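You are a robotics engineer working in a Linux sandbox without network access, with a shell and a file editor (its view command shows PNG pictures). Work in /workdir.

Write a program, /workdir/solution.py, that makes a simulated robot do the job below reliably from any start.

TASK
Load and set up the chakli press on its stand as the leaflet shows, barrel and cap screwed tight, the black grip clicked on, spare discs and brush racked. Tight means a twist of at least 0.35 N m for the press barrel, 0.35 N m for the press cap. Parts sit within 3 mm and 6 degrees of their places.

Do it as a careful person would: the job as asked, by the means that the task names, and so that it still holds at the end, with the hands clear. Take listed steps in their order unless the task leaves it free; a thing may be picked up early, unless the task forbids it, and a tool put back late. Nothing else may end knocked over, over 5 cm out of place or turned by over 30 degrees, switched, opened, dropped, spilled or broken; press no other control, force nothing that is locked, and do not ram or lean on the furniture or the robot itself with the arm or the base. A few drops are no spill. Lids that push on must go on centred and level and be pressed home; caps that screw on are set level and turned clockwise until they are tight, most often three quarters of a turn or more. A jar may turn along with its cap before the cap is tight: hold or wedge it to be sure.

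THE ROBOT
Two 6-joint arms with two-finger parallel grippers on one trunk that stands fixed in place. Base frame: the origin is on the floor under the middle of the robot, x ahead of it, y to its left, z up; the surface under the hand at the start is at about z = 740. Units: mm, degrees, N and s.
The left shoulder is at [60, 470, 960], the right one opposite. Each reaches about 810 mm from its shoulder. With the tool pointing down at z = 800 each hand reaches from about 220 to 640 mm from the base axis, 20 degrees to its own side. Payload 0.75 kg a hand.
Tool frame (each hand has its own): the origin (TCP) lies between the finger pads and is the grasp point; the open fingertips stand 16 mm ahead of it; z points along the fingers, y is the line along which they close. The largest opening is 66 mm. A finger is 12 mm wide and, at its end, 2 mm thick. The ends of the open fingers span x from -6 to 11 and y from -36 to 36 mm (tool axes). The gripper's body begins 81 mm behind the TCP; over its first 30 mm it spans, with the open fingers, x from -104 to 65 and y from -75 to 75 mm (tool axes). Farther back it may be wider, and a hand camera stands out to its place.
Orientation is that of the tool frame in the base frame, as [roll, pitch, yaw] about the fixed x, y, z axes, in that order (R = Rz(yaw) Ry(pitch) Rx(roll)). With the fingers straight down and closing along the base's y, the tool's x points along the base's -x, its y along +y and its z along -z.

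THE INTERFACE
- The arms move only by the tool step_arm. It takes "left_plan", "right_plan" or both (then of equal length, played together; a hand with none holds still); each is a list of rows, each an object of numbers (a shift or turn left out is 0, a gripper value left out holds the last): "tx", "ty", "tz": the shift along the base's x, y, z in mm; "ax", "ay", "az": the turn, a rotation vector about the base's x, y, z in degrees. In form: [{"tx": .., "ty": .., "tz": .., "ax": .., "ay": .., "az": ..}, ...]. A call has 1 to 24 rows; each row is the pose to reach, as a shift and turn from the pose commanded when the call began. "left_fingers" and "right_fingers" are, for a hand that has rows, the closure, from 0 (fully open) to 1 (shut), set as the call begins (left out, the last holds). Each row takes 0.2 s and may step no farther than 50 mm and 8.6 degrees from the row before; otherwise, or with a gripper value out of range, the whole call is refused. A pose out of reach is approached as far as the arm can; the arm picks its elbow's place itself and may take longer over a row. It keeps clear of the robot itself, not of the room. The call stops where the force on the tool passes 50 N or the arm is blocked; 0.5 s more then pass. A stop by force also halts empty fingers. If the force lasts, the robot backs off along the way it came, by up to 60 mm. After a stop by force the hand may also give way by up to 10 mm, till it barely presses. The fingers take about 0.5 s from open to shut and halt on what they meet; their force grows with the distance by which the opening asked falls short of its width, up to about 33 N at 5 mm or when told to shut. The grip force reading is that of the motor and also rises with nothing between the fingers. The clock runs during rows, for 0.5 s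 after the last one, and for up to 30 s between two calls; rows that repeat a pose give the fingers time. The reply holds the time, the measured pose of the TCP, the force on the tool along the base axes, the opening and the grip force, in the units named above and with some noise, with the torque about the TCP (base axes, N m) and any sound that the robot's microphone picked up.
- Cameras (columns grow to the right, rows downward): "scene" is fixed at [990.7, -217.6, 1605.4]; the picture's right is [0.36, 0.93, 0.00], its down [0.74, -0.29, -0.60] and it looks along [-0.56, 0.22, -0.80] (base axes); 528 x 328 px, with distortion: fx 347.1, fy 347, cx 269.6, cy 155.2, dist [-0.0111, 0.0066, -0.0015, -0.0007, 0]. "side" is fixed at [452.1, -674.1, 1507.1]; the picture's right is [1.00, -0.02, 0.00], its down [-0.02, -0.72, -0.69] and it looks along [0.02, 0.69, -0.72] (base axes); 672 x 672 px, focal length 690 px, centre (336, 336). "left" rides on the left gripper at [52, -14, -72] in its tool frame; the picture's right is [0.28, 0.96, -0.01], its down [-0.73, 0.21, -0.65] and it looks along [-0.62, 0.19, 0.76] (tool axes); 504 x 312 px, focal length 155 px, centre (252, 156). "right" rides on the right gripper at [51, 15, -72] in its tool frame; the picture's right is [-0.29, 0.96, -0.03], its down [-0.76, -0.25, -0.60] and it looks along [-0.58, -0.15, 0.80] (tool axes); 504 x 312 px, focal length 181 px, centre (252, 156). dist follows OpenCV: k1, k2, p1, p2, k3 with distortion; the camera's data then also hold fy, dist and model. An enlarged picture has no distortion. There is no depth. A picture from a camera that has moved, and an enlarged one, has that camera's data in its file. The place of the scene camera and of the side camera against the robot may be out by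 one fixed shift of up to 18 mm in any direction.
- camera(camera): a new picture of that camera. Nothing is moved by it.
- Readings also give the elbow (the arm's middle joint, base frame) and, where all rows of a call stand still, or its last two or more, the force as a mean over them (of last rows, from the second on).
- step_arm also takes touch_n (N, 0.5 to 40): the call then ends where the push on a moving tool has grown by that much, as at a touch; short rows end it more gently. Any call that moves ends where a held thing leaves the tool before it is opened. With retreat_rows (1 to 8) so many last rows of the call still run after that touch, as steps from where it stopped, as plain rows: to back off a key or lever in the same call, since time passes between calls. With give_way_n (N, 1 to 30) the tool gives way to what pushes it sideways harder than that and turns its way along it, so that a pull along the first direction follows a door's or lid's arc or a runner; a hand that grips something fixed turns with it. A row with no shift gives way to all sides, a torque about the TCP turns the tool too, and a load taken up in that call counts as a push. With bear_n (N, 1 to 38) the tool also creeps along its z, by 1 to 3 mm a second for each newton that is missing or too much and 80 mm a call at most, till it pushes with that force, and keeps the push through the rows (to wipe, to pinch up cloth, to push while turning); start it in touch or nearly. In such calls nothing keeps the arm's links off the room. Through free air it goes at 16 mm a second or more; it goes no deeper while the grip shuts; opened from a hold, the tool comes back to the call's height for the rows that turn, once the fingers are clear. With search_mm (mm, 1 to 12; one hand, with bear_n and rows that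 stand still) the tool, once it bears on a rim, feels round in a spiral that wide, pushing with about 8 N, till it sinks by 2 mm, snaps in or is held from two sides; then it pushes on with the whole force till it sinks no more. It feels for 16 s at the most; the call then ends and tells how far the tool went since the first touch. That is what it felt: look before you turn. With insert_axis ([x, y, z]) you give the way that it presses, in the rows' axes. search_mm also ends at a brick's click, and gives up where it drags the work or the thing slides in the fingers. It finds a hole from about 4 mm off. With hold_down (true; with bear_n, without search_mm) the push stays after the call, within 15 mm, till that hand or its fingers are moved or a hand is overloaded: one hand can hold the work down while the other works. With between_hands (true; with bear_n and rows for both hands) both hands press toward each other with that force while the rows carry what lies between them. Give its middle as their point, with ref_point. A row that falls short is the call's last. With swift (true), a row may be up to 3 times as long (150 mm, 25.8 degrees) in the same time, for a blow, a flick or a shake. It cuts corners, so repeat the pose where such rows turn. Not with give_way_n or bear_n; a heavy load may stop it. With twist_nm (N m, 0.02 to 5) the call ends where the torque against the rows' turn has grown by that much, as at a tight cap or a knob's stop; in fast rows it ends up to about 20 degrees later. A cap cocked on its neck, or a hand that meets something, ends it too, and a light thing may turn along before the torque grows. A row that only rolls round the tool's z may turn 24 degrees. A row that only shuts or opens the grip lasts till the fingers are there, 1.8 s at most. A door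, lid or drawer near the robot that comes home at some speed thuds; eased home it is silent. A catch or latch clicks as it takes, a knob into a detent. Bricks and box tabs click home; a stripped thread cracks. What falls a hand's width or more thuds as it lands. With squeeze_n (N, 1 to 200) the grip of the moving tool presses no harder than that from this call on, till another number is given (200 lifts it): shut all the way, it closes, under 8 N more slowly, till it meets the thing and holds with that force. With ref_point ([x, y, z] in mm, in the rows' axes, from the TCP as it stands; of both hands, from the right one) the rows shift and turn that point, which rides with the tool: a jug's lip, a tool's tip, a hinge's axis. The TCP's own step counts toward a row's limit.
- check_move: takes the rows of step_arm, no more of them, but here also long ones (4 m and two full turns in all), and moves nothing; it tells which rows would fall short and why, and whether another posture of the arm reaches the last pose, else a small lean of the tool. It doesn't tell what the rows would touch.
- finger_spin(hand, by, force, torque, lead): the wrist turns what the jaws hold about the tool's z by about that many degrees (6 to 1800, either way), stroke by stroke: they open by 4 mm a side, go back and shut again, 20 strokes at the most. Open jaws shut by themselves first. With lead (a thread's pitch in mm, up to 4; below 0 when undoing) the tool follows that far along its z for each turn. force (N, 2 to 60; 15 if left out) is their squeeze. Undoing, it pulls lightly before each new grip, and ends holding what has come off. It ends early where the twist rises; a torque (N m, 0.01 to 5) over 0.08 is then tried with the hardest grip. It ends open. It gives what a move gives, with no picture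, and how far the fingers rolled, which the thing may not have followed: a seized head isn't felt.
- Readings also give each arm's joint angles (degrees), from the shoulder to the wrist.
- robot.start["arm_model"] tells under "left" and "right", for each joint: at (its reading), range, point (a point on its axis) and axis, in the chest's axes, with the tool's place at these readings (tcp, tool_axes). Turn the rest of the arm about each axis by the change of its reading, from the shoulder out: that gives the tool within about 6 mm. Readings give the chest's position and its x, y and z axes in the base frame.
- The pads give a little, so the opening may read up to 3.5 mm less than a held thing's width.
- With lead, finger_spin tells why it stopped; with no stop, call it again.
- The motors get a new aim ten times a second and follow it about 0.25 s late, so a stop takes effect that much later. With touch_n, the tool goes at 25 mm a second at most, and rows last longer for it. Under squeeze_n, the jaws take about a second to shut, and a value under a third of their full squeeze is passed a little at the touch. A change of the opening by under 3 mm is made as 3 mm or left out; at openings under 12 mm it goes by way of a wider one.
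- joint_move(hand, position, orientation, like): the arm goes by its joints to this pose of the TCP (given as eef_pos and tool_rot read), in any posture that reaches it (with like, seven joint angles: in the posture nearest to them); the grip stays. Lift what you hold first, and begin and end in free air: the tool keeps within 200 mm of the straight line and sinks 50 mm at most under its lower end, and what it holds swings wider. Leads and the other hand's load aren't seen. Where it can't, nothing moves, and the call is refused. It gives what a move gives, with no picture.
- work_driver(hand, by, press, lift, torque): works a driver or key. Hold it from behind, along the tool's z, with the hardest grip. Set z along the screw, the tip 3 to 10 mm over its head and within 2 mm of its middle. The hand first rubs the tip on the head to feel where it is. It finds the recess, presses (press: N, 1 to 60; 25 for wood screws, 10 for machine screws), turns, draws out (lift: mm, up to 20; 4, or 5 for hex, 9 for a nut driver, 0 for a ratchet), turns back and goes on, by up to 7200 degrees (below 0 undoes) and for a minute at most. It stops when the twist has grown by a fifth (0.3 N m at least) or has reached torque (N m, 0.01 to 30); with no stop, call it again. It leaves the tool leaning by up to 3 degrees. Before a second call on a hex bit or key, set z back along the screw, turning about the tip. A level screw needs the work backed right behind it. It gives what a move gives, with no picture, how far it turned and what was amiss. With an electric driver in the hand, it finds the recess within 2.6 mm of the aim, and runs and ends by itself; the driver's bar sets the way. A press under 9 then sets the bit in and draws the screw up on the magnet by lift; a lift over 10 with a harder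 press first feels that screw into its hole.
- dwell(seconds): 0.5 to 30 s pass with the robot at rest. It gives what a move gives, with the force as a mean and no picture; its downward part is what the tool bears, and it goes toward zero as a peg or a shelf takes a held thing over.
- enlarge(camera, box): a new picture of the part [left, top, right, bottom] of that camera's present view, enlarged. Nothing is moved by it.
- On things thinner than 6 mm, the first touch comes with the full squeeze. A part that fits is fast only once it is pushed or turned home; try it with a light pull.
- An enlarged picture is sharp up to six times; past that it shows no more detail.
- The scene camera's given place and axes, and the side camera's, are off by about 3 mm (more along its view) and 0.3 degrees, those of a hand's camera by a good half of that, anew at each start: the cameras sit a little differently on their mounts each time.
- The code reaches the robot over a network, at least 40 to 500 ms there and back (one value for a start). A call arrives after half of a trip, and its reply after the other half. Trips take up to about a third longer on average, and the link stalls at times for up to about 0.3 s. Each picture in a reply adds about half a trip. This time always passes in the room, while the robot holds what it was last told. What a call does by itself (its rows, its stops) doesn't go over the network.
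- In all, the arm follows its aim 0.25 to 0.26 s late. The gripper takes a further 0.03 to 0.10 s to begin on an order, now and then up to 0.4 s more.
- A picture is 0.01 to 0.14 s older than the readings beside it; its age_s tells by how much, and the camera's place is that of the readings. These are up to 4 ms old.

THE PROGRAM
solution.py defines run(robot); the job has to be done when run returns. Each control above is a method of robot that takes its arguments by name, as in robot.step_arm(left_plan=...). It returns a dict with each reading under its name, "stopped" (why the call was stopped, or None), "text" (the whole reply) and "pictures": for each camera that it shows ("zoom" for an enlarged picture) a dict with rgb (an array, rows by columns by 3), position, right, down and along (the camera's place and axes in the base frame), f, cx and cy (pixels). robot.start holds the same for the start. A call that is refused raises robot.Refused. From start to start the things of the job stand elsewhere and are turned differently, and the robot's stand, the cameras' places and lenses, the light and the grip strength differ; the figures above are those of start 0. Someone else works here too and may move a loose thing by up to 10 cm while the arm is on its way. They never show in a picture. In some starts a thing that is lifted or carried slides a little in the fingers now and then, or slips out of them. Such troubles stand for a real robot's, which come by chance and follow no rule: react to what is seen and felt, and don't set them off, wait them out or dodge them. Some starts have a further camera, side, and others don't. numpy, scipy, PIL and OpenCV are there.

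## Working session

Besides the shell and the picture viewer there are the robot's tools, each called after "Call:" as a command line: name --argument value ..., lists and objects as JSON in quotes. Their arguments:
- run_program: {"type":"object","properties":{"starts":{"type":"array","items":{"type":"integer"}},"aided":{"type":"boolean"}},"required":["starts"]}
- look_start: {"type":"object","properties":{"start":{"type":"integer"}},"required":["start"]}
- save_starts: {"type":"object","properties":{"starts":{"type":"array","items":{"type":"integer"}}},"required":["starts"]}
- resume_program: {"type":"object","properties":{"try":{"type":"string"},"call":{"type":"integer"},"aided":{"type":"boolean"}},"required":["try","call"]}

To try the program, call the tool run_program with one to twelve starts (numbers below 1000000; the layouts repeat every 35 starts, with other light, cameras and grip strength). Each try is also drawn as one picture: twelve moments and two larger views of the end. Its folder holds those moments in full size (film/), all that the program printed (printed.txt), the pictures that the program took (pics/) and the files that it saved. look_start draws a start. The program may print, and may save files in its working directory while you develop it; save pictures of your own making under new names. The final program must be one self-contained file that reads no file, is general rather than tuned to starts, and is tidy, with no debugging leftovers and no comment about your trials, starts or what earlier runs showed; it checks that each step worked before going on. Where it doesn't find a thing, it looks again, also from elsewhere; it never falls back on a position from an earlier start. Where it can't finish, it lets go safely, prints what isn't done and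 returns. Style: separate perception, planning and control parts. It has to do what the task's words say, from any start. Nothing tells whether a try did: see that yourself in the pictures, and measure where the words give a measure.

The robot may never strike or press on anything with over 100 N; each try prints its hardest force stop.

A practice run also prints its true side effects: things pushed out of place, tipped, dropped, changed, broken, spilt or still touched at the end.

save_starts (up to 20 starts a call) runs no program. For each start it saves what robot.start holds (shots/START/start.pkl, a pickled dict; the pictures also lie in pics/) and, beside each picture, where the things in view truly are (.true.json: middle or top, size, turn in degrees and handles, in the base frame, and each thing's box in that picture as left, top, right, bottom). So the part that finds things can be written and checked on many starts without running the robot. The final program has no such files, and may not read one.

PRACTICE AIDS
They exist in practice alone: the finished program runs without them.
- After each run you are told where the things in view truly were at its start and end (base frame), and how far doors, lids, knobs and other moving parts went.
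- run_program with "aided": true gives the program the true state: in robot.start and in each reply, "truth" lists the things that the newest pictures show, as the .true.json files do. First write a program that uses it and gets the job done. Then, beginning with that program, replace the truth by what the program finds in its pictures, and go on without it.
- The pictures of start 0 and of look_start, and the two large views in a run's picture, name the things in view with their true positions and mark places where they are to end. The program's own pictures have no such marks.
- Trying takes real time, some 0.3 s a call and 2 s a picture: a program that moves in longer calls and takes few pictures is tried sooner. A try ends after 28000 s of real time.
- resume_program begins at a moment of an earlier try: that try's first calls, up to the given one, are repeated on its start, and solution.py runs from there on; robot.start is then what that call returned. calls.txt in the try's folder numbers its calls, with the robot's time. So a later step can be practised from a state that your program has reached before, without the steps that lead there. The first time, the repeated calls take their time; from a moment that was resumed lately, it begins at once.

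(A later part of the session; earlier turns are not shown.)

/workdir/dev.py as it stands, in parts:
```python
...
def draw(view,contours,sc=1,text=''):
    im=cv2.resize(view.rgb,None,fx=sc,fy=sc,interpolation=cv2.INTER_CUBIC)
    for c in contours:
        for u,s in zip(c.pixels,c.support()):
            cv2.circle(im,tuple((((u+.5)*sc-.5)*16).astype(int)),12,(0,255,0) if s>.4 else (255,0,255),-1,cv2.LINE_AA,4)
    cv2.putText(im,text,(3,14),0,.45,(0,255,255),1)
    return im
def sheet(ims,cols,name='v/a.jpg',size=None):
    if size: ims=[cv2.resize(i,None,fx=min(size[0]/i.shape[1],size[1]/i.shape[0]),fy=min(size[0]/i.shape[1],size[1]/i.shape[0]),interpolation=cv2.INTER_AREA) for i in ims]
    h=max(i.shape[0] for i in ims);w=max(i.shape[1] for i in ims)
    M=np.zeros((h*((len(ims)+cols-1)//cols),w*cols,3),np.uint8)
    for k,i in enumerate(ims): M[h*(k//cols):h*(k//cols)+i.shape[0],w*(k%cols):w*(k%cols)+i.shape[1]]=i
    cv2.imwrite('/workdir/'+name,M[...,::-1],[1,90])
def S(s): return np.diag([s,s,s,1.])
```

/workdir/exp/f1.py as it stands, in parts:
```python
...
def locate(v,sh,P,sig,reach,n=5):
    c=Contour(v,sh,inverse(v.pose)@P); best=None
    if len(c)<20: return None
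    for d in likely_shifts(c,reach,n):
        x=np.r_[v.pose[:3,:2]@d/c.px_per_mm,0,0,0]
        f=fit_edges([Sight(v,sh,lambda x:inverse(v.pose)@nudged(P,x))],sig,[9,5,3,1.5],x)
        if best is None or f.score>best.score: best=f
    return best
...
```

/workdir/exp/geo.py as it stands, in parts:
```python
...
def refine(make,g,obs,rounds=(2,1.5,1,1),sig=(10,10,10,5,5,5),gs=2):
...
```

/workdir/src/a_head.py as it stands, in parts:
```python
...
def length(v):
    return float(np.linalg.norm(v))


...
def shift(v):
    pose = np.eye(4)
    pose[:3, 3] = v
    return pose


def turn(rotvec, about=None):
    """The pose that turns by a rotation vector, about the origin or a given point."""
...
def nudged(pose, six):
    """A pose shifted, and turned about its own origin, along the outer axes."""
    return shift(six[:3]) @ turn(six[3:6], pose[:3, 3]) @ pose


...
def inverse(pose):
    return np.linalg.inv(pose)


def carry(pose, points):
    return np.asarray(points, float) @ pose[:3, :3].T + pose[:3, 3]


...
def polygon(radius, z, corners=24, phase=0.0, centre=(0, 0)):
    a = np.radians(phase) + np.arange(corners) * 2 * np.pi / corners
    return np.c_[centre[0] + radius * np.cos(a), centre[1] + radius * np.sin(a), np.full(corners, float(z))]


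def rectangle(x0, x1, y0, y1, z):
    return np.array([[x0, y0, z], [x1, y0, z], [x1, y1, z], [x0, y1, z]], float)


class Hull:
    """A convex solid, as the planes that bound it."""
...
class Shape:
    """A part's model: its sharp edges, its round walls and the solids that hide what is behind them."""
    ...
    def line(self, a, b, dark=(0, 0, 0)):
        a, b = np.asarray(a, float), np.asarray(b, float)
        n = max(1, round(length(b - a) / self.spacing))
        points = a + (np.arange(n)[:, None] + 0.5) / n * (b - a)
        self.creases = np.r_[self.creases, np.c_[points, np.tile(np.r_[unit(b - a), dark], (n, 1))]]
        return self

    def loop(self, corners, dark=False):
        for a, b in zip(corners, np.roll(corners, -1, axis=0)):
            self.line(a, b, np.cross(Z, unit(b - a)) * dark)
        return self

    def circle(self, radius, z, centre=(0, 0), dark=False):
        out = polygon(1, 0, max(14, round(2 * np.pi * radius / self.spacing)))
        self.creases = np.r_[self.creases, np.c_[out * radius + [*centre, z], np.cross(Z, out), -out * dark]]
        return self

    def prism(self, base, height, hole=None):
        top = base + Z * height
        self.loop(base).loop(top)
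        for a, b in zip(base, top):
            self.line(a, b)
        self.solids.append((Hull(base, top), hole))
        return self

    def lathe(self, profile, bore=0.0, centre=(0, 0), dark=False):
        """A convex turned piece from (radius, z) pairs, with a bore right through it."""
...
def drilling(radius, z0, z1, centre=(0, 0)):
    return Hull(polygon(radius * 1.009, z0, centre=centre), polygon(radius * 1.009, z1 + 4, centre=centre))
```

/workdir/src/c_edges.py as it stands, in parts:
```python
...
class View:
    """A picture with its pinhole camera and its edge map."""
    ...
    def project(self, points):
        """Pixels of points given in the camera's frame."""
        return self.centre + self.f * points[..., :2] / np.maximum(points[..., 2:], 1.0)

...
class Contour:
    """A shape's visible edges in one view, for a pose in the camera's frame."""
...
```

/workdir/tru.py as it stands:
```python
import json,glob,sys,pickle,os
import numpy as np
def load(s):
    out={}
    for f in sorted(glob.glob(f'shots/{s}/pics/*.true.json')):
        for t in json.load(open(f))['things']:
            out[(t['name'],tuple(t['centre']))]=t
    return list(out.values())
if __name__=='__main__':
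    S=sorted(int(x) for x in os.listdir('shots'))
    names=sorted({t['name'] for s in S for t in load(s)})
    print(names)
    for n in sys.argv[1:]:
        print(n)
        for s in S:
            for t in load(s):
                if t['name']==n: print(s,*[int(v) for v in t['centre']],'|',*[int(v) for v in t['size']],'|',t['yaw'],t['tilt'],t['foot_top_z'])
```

```bash
cd /workdir
cat > exp/f6.py <<'E'
from geo import *
from f1 import locate
def disc(g): return Shape(2.53).lathe([(g[0],0),(g[0],g[1])])
def star(g):
    s=disc(g); a=polygon(g[2],g[1],6,0); b=polygon(g[3],g[1],6,30); s.spacing=1.53
    return s.loop(np.stack([a,b],1).reshape(-1,3))
def ring(g):
    a,h,rb,zl,rh=g
    s=Shape(2.53).prism(polygon(a/np.cos(np.pi/6),0,6,30),h,drilling(rb,zl,h))
    s.solids[0]=(Hull(polygon(a/np.cos(np.pi/6),zl,6,30),polygon(a/np.cos(np.pi/6),h,6,30)),drilling(rb,0,h))
    s.solids.append((Hull(polygon(a,0),polygon(a,zl+.1)),drilling(rh,-1,h)))
    return s.circle(rb,h).circle(rb,zl).circle(rh,zl).circle(rh,0)
def dough(g):
    r,h,c,cz=g; return Shape(2.53).lathe([(r-c,0),(r,cz),(r,h-cz),(r-c,h)])
def plunger(g):
    r,h,rr,z1,rt,z2,re,z3=g
    return Shape(2.53).lathe([(r,0),(r,h)]).lathe([(rr,h),(rr,z1)]).lathe([(rt,z1),(rt,z2),(re,z3)])
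def wing(g):
    ro,ri,h,l,w=g; s=Shape(2.53).lathe([(ro,0),(ro,h)],ri).circle(ri,h).circle(ri,0)
    for d in(1,-1):
        for z in (0,h):
            c=rectangle(d*28.8,d*l,-w,w,z)
            for a,b in zip(c,c[1:]): s.line(a,b)
        s.solids.append((Hull(c,c-Z*h),None))
    return s
def brush(g):
    r,z1,rb,z2,z3,rt,z4=g
    return Shape(2.53).lathe([(r,0),(r,z1)]).lathe([(r+.8,z1),(rb,z2),(rb,z3),(rt,z4)])
def barrel(g):
    r,ri,h,rc,z0,z1,rn=g
    return Shape(2.53).lathe([(r,0),(r,z0)],ri).lathe([(rc,z0),(rc,z1)],ri).lathe([(rn,z1),(rn,h)],ri).circle(ri,0).circle(ri,h)
def cap(g):
    r,h,rb,hb,rh,rh2,rt=g
    return Shape(2.53).lathe([(r,0),(rt,h)],rh2).lathe([(rb,h),(rb,hb)],rh).circle(rh,hb).circle(rh2,hb-1)
def grip(g):
    r0,z1,r,z2,rt,h=g
    return Shape(2.53).lathe([(r0,0),(r,z1),(r,z2),(rt,h)],dark=True)
M={'steel press disc':(disc,[22.5,2.4],2.4),'brass star disc':(star,[22.5,2.4,7,3],2.4),'six sided press ring':(ring,[29,18,24.5,4,18.5],18),'dough roll':(dough,[18,58,2.5,3],58),
'press plunger':(plunger,[19.6,8,4.3,76,3,85,2,88],88),'steel wing grip':(wing,[30,25,6,62,9],6),'blue disc brush':(brush,[4.8,58,7,63,80,5,85],85),'press barrel':(barrel,[24,21.5,88,28,66,70,24],88),
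'press cap':(cap,[28,20,9.5,28,6.5,5.5,27.5],28),'black palm grip':(grip,[17,6,21,22,18,27],27)}
if __name__=='__main__':
  Ls=[pickle.load(open(f,'rb')) for f in glob.glob('runs/006*/log.pkl')]
  from tru import load
  ims=[]
  for name,(mk,g,h) in M.items():
    obs=[]; sh=mk(np.array(g,float)); items=[]
    for L in Ls:
        T={}
        for n,k,r in L:
            for t in r.get('truth',[]): T.setdefault(t['name'],t)
        items+=[(T,r['pictures']['zoom']) for n,k,r in L if r.get('tag')==name]
    T={}
    for t in load(17): T.setdefault(t['name'],t)
    for f in glob.glob('runs/004*/pics/0[12]*zoom.png'):
        p=json.load(open(f[:-3]+'json')); p['rgb']=cv2.imread(f)[...,::-1]; v=View(p)
        if length(v.project(carry(inverse(v.pose),T[name]['centre']))-336)<30: items.append((T,p))
    for T,p in items:
        t=T[name]; s=sum(T['press stand']['size'][:2])/350; v=View(p); best=None
        for ya in ((0,) if t['tilt']==0 else (0,90,180,270)):
          for yy in ((0,30) if 'star' in name else (0,)):
            P=shift(t['centre'])@turn(Z*(t['yaw']+ya+yy))@turn(Y*t['tilt'])@S(s)@shift(-Z*h/2)
            f=locate(v,sh,P,[8]*3+[3]*3,28,8)
            if f and (best is None or f.score>best[0].score): best=(f,P,ya+yy)
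        if best and best[0].score>.4: obs.append([v,inverse(v.pose)@nudged(best[1],best[0].unknowns),best[2]])
    print(name,len(obs),[o[2] for o in obs],end=' ')
    gs=np.ones(len(g))*1.5; gs[{'press barrel':2,'blue disc brush':6,'black palm grip':2,'press plunger':7}.get(name,0)]=.01
    g=refine(mk,g,obs,(2,2,1.5,1,1,1),sig=(4,4,4,2,2,2),gs=gs)
    for o in (obs[-1],obs[-3]):
        c=Contour(o[0],mk(g),o[1]); im=draw(o[0],[c],2); lo=np.maximum(c.pixels.min(0)*2-20,0).astype(int); hi=(c.pixels.max(0)*2+20).astype(int)
        ims.append(im[lo[1]:hi[1],lo[0]:hi[0]])
  sheet(ims,5,size=(400,400))
E
python3 exp/f6.py
```

```text
steel press disc 10 [90, 90, 270, 270, 90, 90, 270, 90, 90, 90] [22.5   2.57] 0.726
brass star disc 10 [0, 0, 0, 0, 0, 0, 0, 0, 0, 0] [22.5   1.93  7.87  3.31] 0.861
six sided press ring 10 [0, 0, 0, 0, 0, 0, 0, 0, 0, 0] [29.   17.62 24.08  5.61 18.76] 0.788
dough roll 11 [0, 0, 0, 0, 0, 0, 0, 0, 0, 0, 270] [18.   58.38  2.99  3.1 ] 0.765
press plunger 10 [0, 0, 0, 0, 0, 0, 0, 0, 0, 0] [19.53  9.26  4.82 73.93  3.33 84.43  2.04 88.  ] 0.639
steel wing grip 10 [0, 0, 0, 0, 0, 0, 0, 0, 0, 0] [30.   24.83  4.55 60.88  8.12] 0.731
blue disc brush 10 [0, 0, 0, 0, 0, 0, 0, 0, 0, 0] [ 4.87 60.34  6.96 62.74 80.14  4.84 85.  ] 0.591
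press barrel 1 [180] [23.78 22.66 88.   28.03 65.83 69.92 23.7 ] 0.75Traceback (most recent call last):
  File "/workdir/exp/f6.py", line 68, in <module>
    for o in (obs[-1],obs[-3]):
                      ~~~^^^^
IndexError: list index out of range
```

View /workdir/v/a.jpg

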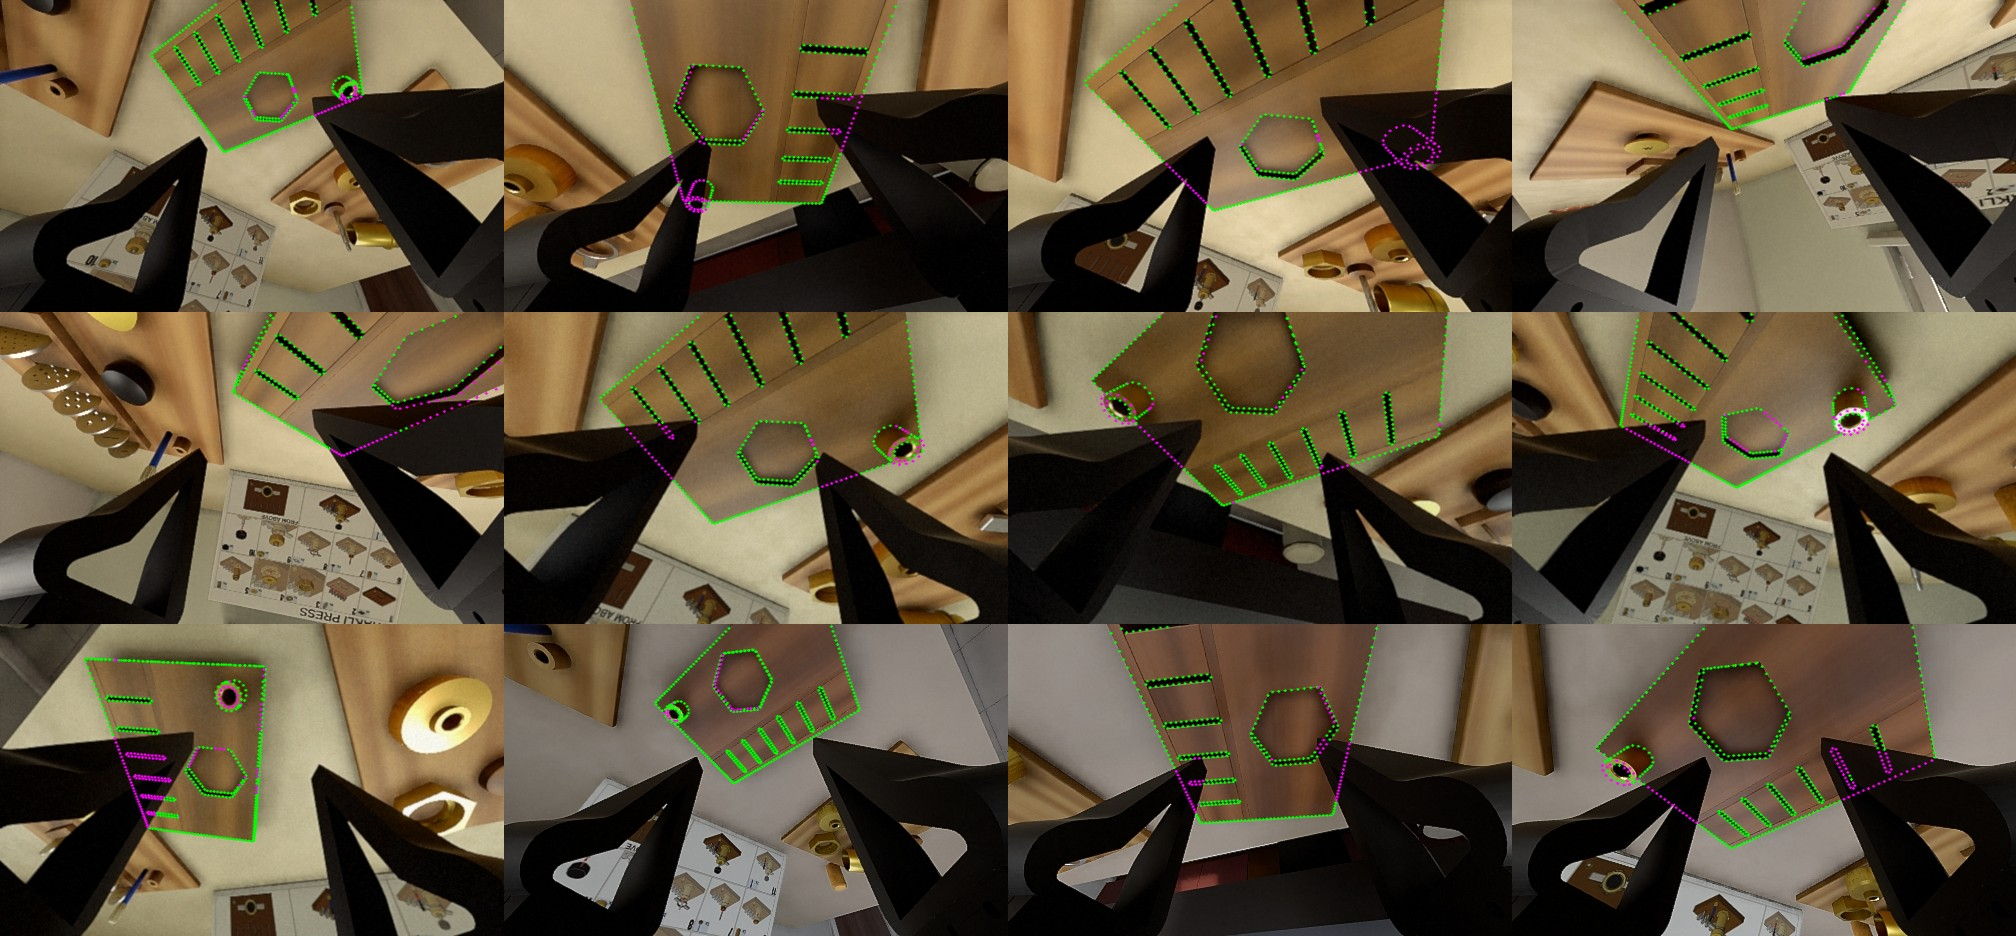

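```bash
cd /workdir && ls && wc -l src/* exp/* && cat dev.py
```

```text
dev.py
exp
mont.py
pics
runs
shots
solution.py
src
start0
tru.py
v
      216 src/a_head.py
      225 src/c_edges.py
       31 exp/base.py
       39 exp/e1.py
       37 exp/e2.py
       31 exp/e3.py
       35 exp/e4.py
       42 exp/f1.py
       14 exp/f2.py
       43 exp/f3.py
       16 exp/f4.py
       17 exp/f5.py
       71 exp/f6.py
       28 exp/geo.py
   388457 exp/standfits.pkl
   388501 exp/standfits2.pkl
   777803 total
import os
os.environ['OPENBLAS_NUM_THREADS']='1'
import glob,pickle,json,time
for _f in sorted(glob.glob('/workdir/src/[a-y]_*.py')): exec(compile(open(_f).read(),_f,'exec'))
np.set_printoptions(precision=2,suppress=True,linewidth=170)
from scipy.spatial.transform import Rotation as Rot
def rpose(r,h):
    P=shift(r[h+'_eef_pos']); P[:3,:3]=Rot.from_euler('xyz',r[h+'_tool_rot'],degrees=True).as_matrix(); return P
def draw(view,contours,sc=1,text=''):
    im=cv2.resize(view.rgb,None,fx=sc,fy=sc,interpolation=cv2.INTER_CUBIC)
    for c in contours:
        for u,s in zip(c.pixels,c.support()):
            cv2.circle(im,tuple((((u+.5)*sc-.5)*16).astype(int)),12,(0,255,0) if s>.4 else (255,0,255),-1,cv2.LINE_AA,4)
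    cv2.putText(im,text,(3,14),0,.45,(0,255,255),1)
    return im
def sheet(ims,cols,name='v/a.jpg',size=None):
    if size: ims=[cv2.resize(i,None,fx=min(size[0]/i.shape[1],size[1]/i.shape[0]),fy=min(size[0]/i.shape[1],size[1]/i.shape[0]),interpolation=cv2.INTER_AREA) for i in ims]
    h=max(i.shape[0] for i in ims);w=max(i.shape[1] for i in ims)
    M=np.zeros((h*((len(ims)+cols-1)//cols),w*cols,3),np.uint8)
    for k,i in enumerate(ims): M[h*(k//cols):h*(k//cols)+i.shape[0],w*(k%cols):w*(k%cols)+i.shape[1]]=i
    cv2.imwrite('/workdir/'+name,M[...,::-1],[1,90])
def S(s): return np.diag([s,s,s,1.])
```

```bash
cd /workdir && cat src/a_head.py src/c_edges.py
```

```text
"""Load and set up a chakli press on its stand with a two-armed robot.

Parts of this file: geometry, part models, perception, planning, control, and the job itself.
Units are mm, degrees, N and s. A pose is a 4 x 4 matrix.
"""
import itertools
from dataclasses import dataclass, field

import cv2
import numpy as np
from scipy.spatial import ConvexHull


# ============================================================================ geometry

X, Y, Z = np.eye(3)


def unit(v):
    v = np.asarray(v, float)
    return v / (np.linalg.norm(v, axis=-1, keepdims=True) + 1e-12)


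def length(v):
    return float(np.linalg.norm(v))


def wrap(angle, period=360.0):
    return (angle + period / 2) % period - period / 2


def heading(v):
    return float(np.degrees(np.arctan2(v[1], v[0])))


def angle_between(a, b):
    return float(np.degrees(np.arccos(np.clip(unit(a) @ unit(b), -1, 1))))


def shift(v):
    pose = np.eye(4)
    pose[:3, 3] = v
    return pose


def turn(rotvec, about=None):
    """The pose that turns by a rotation vector, about the origin or a given point."""
    pose = np.eye(4)
    pose[:3, :3] = cv2.Rodrigues(np.radians(np.asarray(rotvec, float)))[0]
    if about is not None:
        pose[:3, 3] = about - pose[:3, :3] @ about
    return pose


def rotvec_of(pose):
    m = pose[:3, :3]
    sine = np.array([m[2, 1] - m[1, 2], m[0, 2] - m[2, 0], m[1, 0] - m[0, 1]]) / 2
    cosine = (np.trace(m) - 1) / 2
    if cosine < -0.99:
        return np.degrees(cv2.Rodrigues(np.ascontiguousarray(m))[0].ravel())
    return unit(sine) * np.degrees(np.arctan2(length(sine), cosine))


def swing(a, b):
    """The rotation vector of the shortest turn from direction a to direction b."""
    return unit(np.cross(a, b)) * angle_between(a, b)


def motion(six):
    """The pose for three shifts and a rotation vector."""
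    pose = turn(six[3:6])
    pose[:3, 3] = six[:3]
    return pose


def nudged(pose, six):
    """A pose shifted, and turned about its own origin, along the outer axes."""
    return shift(six[:3]) @ turn(six[3:6], pose[:3, 3]) @ pose


def difference(to, start):
    """The six numbers by which `nudged` takes one pose to another."""
    return np.r_[to[:3, 3] - start[:3, 3], rotvec_of(to[:3, :3] @ start[:3, :3].T)]


def inverse(pose):
    return np.linalg.inv(pose)


def carry(pose, points):
    return np.asarray(points, float) @ pose[:3, :3].T + pose[:3, 3]


def frame(origin, y_axis, z_axis):
    """The pose with the given z axis, and its y axis as near as can be to the given one."""
    z = unit(z_axis)
    x = unit(np.cross(y_axis, z))
    pose = shift(origin)
    pose[:3, :3] = np.c_[x, np.cross(z, x), z]
    return pose


def polygon(radius, z, corners=24, phase=0.0, centre=(0, 0)):
    a = np.radians(phase) + np.arange(corners) * 2 * np.pi / corners
    return np.c_[centre[0] + radius * np.cos(a), centre[1] + radius * np.sin(a), np.full(corners, float(z))]


def rectangle(x0, x1, y0, y1, z):
    return np.array([[x0, y0, z], [x1, y0, z], [x1, y1, z], [x0, y1, z]], float)


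class Hull:
    """A convex solid, as the planes that bound it."""

    def __init__(self, *points):
        planes = ConvexHull(np.vstack(points)).equations
        planes = planes[np.unique(planes.round(3) + 0.0, axis=0, return_index=True)[1]].astype(np.float32)
        self.normals, self.offsets = planes[:, :3], planes[:, 3:]

    def distance(self, points):
        """How far points are outside, at the least; below zero inside."""
        return (self.normals @ points.T.astype(np.float32) + self.offsets).max(axis=0)

    def crossing(self, points, rays, grow):
        """How far along each ray it enters and leaves the solid."""
        height = self.normals @ points.T + (self.offsets - np.float32(grow))
        slope = self.normals @ rays.T + np.float32(1e-9)
        at = -height / slope
        return np.where(slope < 0, at, 0).max(axis=0), np.where(slope > 0, at, 1e9).min(axis=0)


class Shape:
    """A part's model: its sharp edges, its round walls and the solids that hide what is behind them."""

    def __init__(self, spacing=2.5):
        self.spacing = spacing
        self.creases = np.zeros((0, 9))     # point, tangent, direction of the darker side (or zero)
        self.walls = np.zeros((0, 6))       # axis x, axis y, z, radius, slope, 1 if dark
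        self.solids = []                    # (hull, hole or None)

    def line(self, a, b, dark=(0, 0, 0)):
        a, b = np.asarray(a, float), np.asarray(b, float)
        n = max(1, round(length(b - a) / self.spacing))
        points = a + (np.arange(n)[:, None] + 0.5) / n * (b - a)
        self.creases = np.r_[self.creases, np.c_[points, np.tile(np.r_[unit(b - a), dark], (n, 1))]]
        return self

    def loop(self, corners, dark=False):
        for a, b in zip(corners, np.roll(corners, -1, axis=0)):
            self.line(a, b, np.cross(Z, unit(b - a)) * dark)
        return self

    def circle(self, radius, z, centre=(0, 0), dark=False):
        out = polygon(1, 0, max(14, round(2 * np.pi * radius / self.spacing)))
        self.creases = np.r_[self.creases, np.c_[out * radius + [*centre, z], np.cross(Z, out), -out * dark]]
        return self

    def prism(self, base, height, hole=None):
        top = base + Z * height
        self.loop(base).loop(top)
        for a, b in zip(base, top):
            self.line(a, b)
        self.solids.append((Hull(base, top), hole))
        return self

    def lathe(self, profile, bore=0.0, centre=(0, 0), dark=False):
        """A convex turned piece from (radius, z) pairs, with a bore right through it."""
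        for radius, z in profile:
            self.circle(radius, z, centre)
        for (r0, z0), (r1, z1) in zip(profile, profile[1:]):
            n = round((z1 - z0) / self.spacing * 1.3)
            for t in (np.arange(n) + 0.5) / max(n, 1):
                wall = [*centre, z0 + t * (z1 - z0), r0 + t * (r1 - r0), (r1 - r0) / (z1 - z0), dark]
                self.walls = np.r_[self.walls, [wall]]
        hole = drilling(bore, profile[0][1] - 1, profile[-1][1] + 1, centre) if bore else None
        self.solids.append((Hull(*[polygon(r, z, centre=centre) for r, z in profile]), hole))
        return self

    def hides(self, points, eye, grow=-0.12):
        """Which points lie behind this shape, seen from the eye."""
        rays = unit(eye - points).astype(np.float32)
        far = np.linalg.norm(eye - points, axis=1)
        points = points.astype(np.float32)
        hidden = np.zeros(len(points), bool)
        for hull, hole in self.solids:
            enter, leave = hull.crossing(points, rays, grow)
            hit = np.flatnonzero((leave > enter) & (enter < far))
            if hole is not None and len(hit):
                hole_enter, hole_leave = hole.crossing(points[hit], rays[hit], -grow)
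                hit = hit[(hole_enter > enter[hit] + 1e-3) | (hole_leave < leave[hit] - 1e-3)]
            hidden[hit] = True
        return hidden

    def outline(self, eye):
        """The edges that show from the eye: rows of point, tangent and darker side."""
        rows = [self.creases]
        if len(self.walls):
            x, y, z, radius, slope, dark = self.walls.T
            away = np.hypot(eye[0] - x, eye[1] - y) + 1e-9
            cosine = (radius + slope * (eye[2] - z)) / away
            for side in (1, -1):
                a = np.arctan2(eye[1] - y, eye[0] - x) + side * np.arccos(np.clip(cosine, -1, 1))
                c, s = np.cos(a), np.sin(a)
                wall = np.stack([x + radius * c, y + radius * s, z, slope * c, slope * s, 1 + 0 * a,
                                 -c * dark, -s * dark, 0 * a], axis=1)
                rows.append(wall[np.abs(cosine) < 0.98])
        rows = np.vstack(rows)
        return rows[~self.hides(rows[:, :3], eye)]

    def distance(self, points):
        """How far points are from the shape, its holes filled."""
        return np.min([hull.distance(points) for hull, _ in self.solids], axis=0)


def drilling(radius, z0, z1, centre=(0, 0)):
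    return Hull(polygon(radius * 1.009, z0, centre=centre), polygon(radius * 1.009, z1 + 4, centre=centre))


# ============================================================================ perception: edges

class View:
    """A picture with its pinhole camera and its edge map."""

    def __init__(self, picture):
        self.rgb = np.ascontiguousarray(picture["rgb"], np.uint8)
        self.f = float(picture["f"])
        self.centre = np.array([picture["cx"], picture["cy"]], float) - 0.5
        self.size = np.array(self.rgb.shape[1::-1])
        self.pose = frame(picture["position"], picture["down"], picture["along"])
        self.blockers = []      # (shape, pose in the camera's frame, margin) of what stands in the way
        self._edges = None

    def project(self, points):
        """Pixels of points given in the camera's frame."""
        return self.centre + self.f * points[..., :2] / np.maximum(points[..., 2:], 1.0)

    def contains(self, pixels, margin=2):
        return ((pixels > margin) & (pixels < self.size - 1 - margin)).all(axis=-1)

    @property
    def edges(self):
        if self._edges is None:
            self._edges = edge_map(self.rgb)
        return self._edges

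    def clear(self, points, blockers=()):
        """Which points (camera frame) nothing hides."""
        seen = np.ones(len(points), bool)
        for shape, pose, margin in [*self.blockers, *blockers]:
            if seen.any():
                back = inverse(pose)
                seen[seen] = ~shape.hides(carry(back, points[seen]), back[:3, 3], margin)
        return seen


def edge_map(rgb, blur=0.8):
    """Per pixel: the colour gradient squared as a complex number, and the brightness gradient."""
    colour = cv2.GaussianBlur(cv2.cvtColor(rgb.astype(np.float32), cv2.COLOR_RGB2YCrCb), (0, 0), blur)
    gain = 18 / (cv2.GaussianBlur(colour[..., 0], (0, 0), 3) + 45)
    weights = np.float32([1, 1.6, 1.6])
    gx = cv2.Sobel(colour, -1, 1, 0) * weights * gain[..., None]
    gy = cv2.Sobel(colour, -1, 0, 1) * weights * gain[..., None]
    total = np.ones((1, 3), np.float32)
    return cv2.merge([cv2.transform(gx * gx - gy * gy, total), cv2.transform(2 * gx * gy, total),
                      gx[..., 0], gy[..., 0]])


def edge_belief(power):
    """From 0 for grain to 1 for a plain edge."""
    power = np.maximum(power, 0)
    return power / (power + 9.0)


class Contour:
    """A shape's visible edges in one view, for a pose in the camera's frame."""

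    def __init__(self, view, shape, pose, blockers=()):
        self.view = view
        rows = shape.outline(inverse(pose)[:3, 3])
        self.total = len(rows)
        points = carry(pose, rows[:, :3])
        pixels = view.project(points)
        along = view.project(points + 0.1 * rows[:, 3:6] @ pose[:3, :3].T) - pixels
        keep = view.contains(pixels) & (points[:, 2] > 15)
        keep &= np.linalg.norm(along, axis=1) * points[:, 2] > 0.025 * view.f
        keep[keep] = view.clear(points[keep], blockers)
        self.points, self.pixels, self.along = rows[keep, :3], pixels[keep], unit(along[keep])
        self.normals = self.along[:, ::-1] * [1, -1]
        darker = view.project(points[keep] + 0.1 * rows[keep, 6:] @ pose[:3, :3].T) - self.pixels
        self.dark = np.sign((darker * self.normals).sum(axis=1)) * rows[keep, 6:].any(axis=1)
        self.px_per_mm = view.f / np.median(points[keep, 2]) if keep.any() else 1.0

    def __len__(self):
        return len(self.points)

    def power(self, spots):
        """The edge power across each sample at its own row of pixel spots."""
        e = cv2.remap(self.view.edges, spots.astype(np.float32), None, cv2.INTER_LINEAR)
        nx, ny = self.normals.T[..., None].astype(np.float32)
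        power = e[..., 0] * (nx * nx - ny * ny) + e[..., 1] * (2 * nx * ny)
        power = np.maximum(2 * power - np.hypot(e[..., 0], e[..., 1]), 0)
        return power * ((e[..., 2] * nx + e[..., 3] * ny) * self.dark[:, None] <= 0)

    def profile(self, reach):
        steps = np.arange(-reach, reach + 1)
        spots = self.pixels[:, None] + steps[:, None] * self.normals[:, None]
        return np.mean([np.sqrt(self.power(spots + side * self.along[:, None])) for side in (-1.5, 0, 1.5)], axis=0)

    def candidates(self, reach, count=4):
        """The strongest edges across each sample: their offsets in pixels and their beliefs."""
        strength = self.profile(reach + 1)
        before, at, after = strength[:, :-2], strength[:, 1:-1], strength[:, 2:]
        halo = cv2.dilate(strength, np.ones((1, 7), np.uint8))[:, 1:-1] * 0.3
        peaks = np.where((at > before) & (at >= after) & (at > halo), at, 0)
        best = np.argsort(-peaks, axis=1)[:, :count]
        fine = np.clip(0.5 * (after - before) / np.maximum(2 * at - before - after, 1e-6), -0.5, 0.5)
        return best - reach + np.take_along_axis(fine, best, 1), edge_belief(np.take_along_axis(peaks, best, 1) ** 2)

    def support(self, tolerance=0.3):
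        """For each sample, how well the picture bears it out, from 0 to 1."""
        if not len(self):
            return np.zeros(0)
        sigma = max(0.9, tolerance * self.px_per_mm)
        offsets, beliefs = self.candidates(int(2 * sigma + 1), 2)
        return (beliefs * np.exp(-0.5 * (offsets / sigma) ** 2)).max(axis=1)


@dataclass
class Sight:
    """A shape in a view; `place` gives its pose in the camera's frame for the unknowns of a fit."""
    view: View
    shape: Shape
    place: object
    blockers: list = field(default_factory=list)

    def contour(self, unknowns):
        return Contour(self.view, self.shape, self.place(unknowns), self.blockers)


@dataclass
class Fit:
    unknowns: np.ndarray
    covariance: np.ndarray
    scores: np.ndarray      # per sight
    counts: np.ndarray

    @property
    def score(self):
        return float(self.scores @ self.counts / (self.counts.sum() + 4))


def fit_edges(sights, sigmas, reaches, start=None):
    """Find the unknowns (zero-mean, with these spreads) that lay the shapes' edges on the pictures' edges.

    `reaches` tells, round by round, how many mm to either side of an edge are searched.
    """
    sigmas = np.asarray(sigmas, float)
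    x = np.zeros(len(sigmas)) if start is None else np.array(start, float)
    free = np.flatnonzero(sigmas > 0)
    prior = np.diag(sigmas[free] ** -2.0)
    information = prior
    for reach in reaches:
        rows = [row for row in (edge_equations(s, x, free, sigmas, reach) for s in sights) if row]
        if not rows:
            break
        slopes, offsets, beliefs, wide, narrow = (np.concatenate(column) for column in zip(*rows))
        step = np.zeros(len(free))
        for blend in (0, 0.15, 0.3, 0.45, 0.6, 0.75, 0.9, 1, 1):
            sigma = wide ** (1 - blend) * narrow ** blend
            miss = offsets - (slopes @ step)[:, None]
            weights = beliefs * np.exp(-0.5 * (miss / sigma[:, None]) ** 2)
            weights /= (weights.sum(axis=1, keepdims=True) + 0.25) * (2 * sigma[:, None]) ** 2
            information = prior + slopes.T @ (slopes * weights.sum(axis=1)[:, None])
            step = np.linalg.solve(information, slopes.T @ (weights * offsets).sum(axis=1) - prior @ x[free])
        x[free] += step
    covariance = np.zeros((len(x), len(x)))
    covariance[np.ix_(free, free)] = np.linalg.inv(information)
    supports = [sight.contour(x).support() for sight in sights]
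    return Fit(x, covariance, np.array([s.mean() if len(s) else 0.0 for s in supports]),
               np.array([len(s) for s in supports]))


def edge_equations(sight, x, free, sigmas, reach):
    """How each edge sample moves with the unknowns, and where the picture offers edges for it."""
    contour = sight.contour(x)
    if len(contour) < 6:
        return None
    slopes = np.zeros((len(contour), len(free)))
    for column, i in enumerate(free):
        probe = x.copy()
        probe[i] += 0.01 * sigmas[i]
        moved = sight.view.project(carry(sight.place(probe), contour.points)) - contour.pixels
        slopes[:, column] = (moved * contour.normals).sum(axis=1) / (0.01 * sigmas[i])
    pixels = int(np.clip(reach * contour.px_per_mm, 3, 60))
    offsets, beliefs = contour.candidates(pixels)
    narrow = max(0.6, 0.15 * contour.px_per_mm, pixels / 12)
    return slopes, offsets, beliefs, np.full(len(contour), max(pixels / 2, narrow)), np.full(len(contour), narrow)


def likely_shifts(contour, reach, count):
    """The pixel shifts, up to `reach` mm, at which a contour best matches its picture."""
    cell = max(1, int(reach * contour.px_per_mm / 14))
    n = int(reach * contour.px_per_mm / cell) + 1
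    maps = orientation_maps(contour.view, cell)
    padded = np.pad(maps, ((0, 0), (n, n + 1), (n, n + 1)))
    windows = np.lib.stride_tricks.sliding_window_view(padded, (2 * n + 1, 2 * n + 1), axis=(1, 2))
    column, row = (contour.pixels / cell).astype(int).T
    scores = windows[orientation_bin(contour.normals), row, column].mean(axis=0)
    return [(np.array([c, r]) - n) * cell for _, r, c in summits(scores, 2, count)]


ORIENTATIONS = 12


def orientation_bin(normals):
    return np.round(np.arctan2(normals[..., 1], normals[..., 0]) * ORIENTATIONS / np.pi).astype(int) % ORIENTATIONS


def orientation_maps(view, cell):
    """For each edge direction, the belief in such an edge near each cell of pixels."""
    cache = view.__dict__.setdefault("maps", {})
    if cell not in cache:
        real, imaginary = (cv2.GaussianBlur(view.edges[..., i], (0, 0), 0.8) for i in (0, 1))
        size = np.hypot(real, imaginary) + 1e-6
        belief = edge_belief(size) * np.minimum(1, 2 * size / cv2.dilate(size, np.ones((5, 5), np.uint8)))
        real, imaginary = real / size, imaginary / size
        maps = []
        for a in np.arange(ORIENTATIONS, dtype=np.float32) * np.float32(2 * np.pi / ORIENTATIONS):
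            match = belief * np.maximum(3 * (real * np.cos(a) + imaginary * np.sin(a)) - 2, 0)
            match = cv2.dilate(match, np.ones((cell, cell), np.uint8))[cell // 2::cell, cell // 2::cell]
            maps.append(cv2.GaussianBlur(match, (0, 0), 0.7))
        cache[cell] = np.array(maps)
    return cache[cell]


def summits(scores, apart, count):
    """The highest local maxima of a map, as (score, row, column)."""
    scores = np.ascontiguousarray(scores, np.float32)
    rows, columns = np.nonzero(scores >= cv2.dilate(scores, np.ones((2 * apart + 1,) * 2, np.uint8)))
    order = np.argsort(-scores[rows, columns])[:count]
    return [(float(scores[rows[i], columns[i]]), rows[i], columns[i]) for i in order]
```

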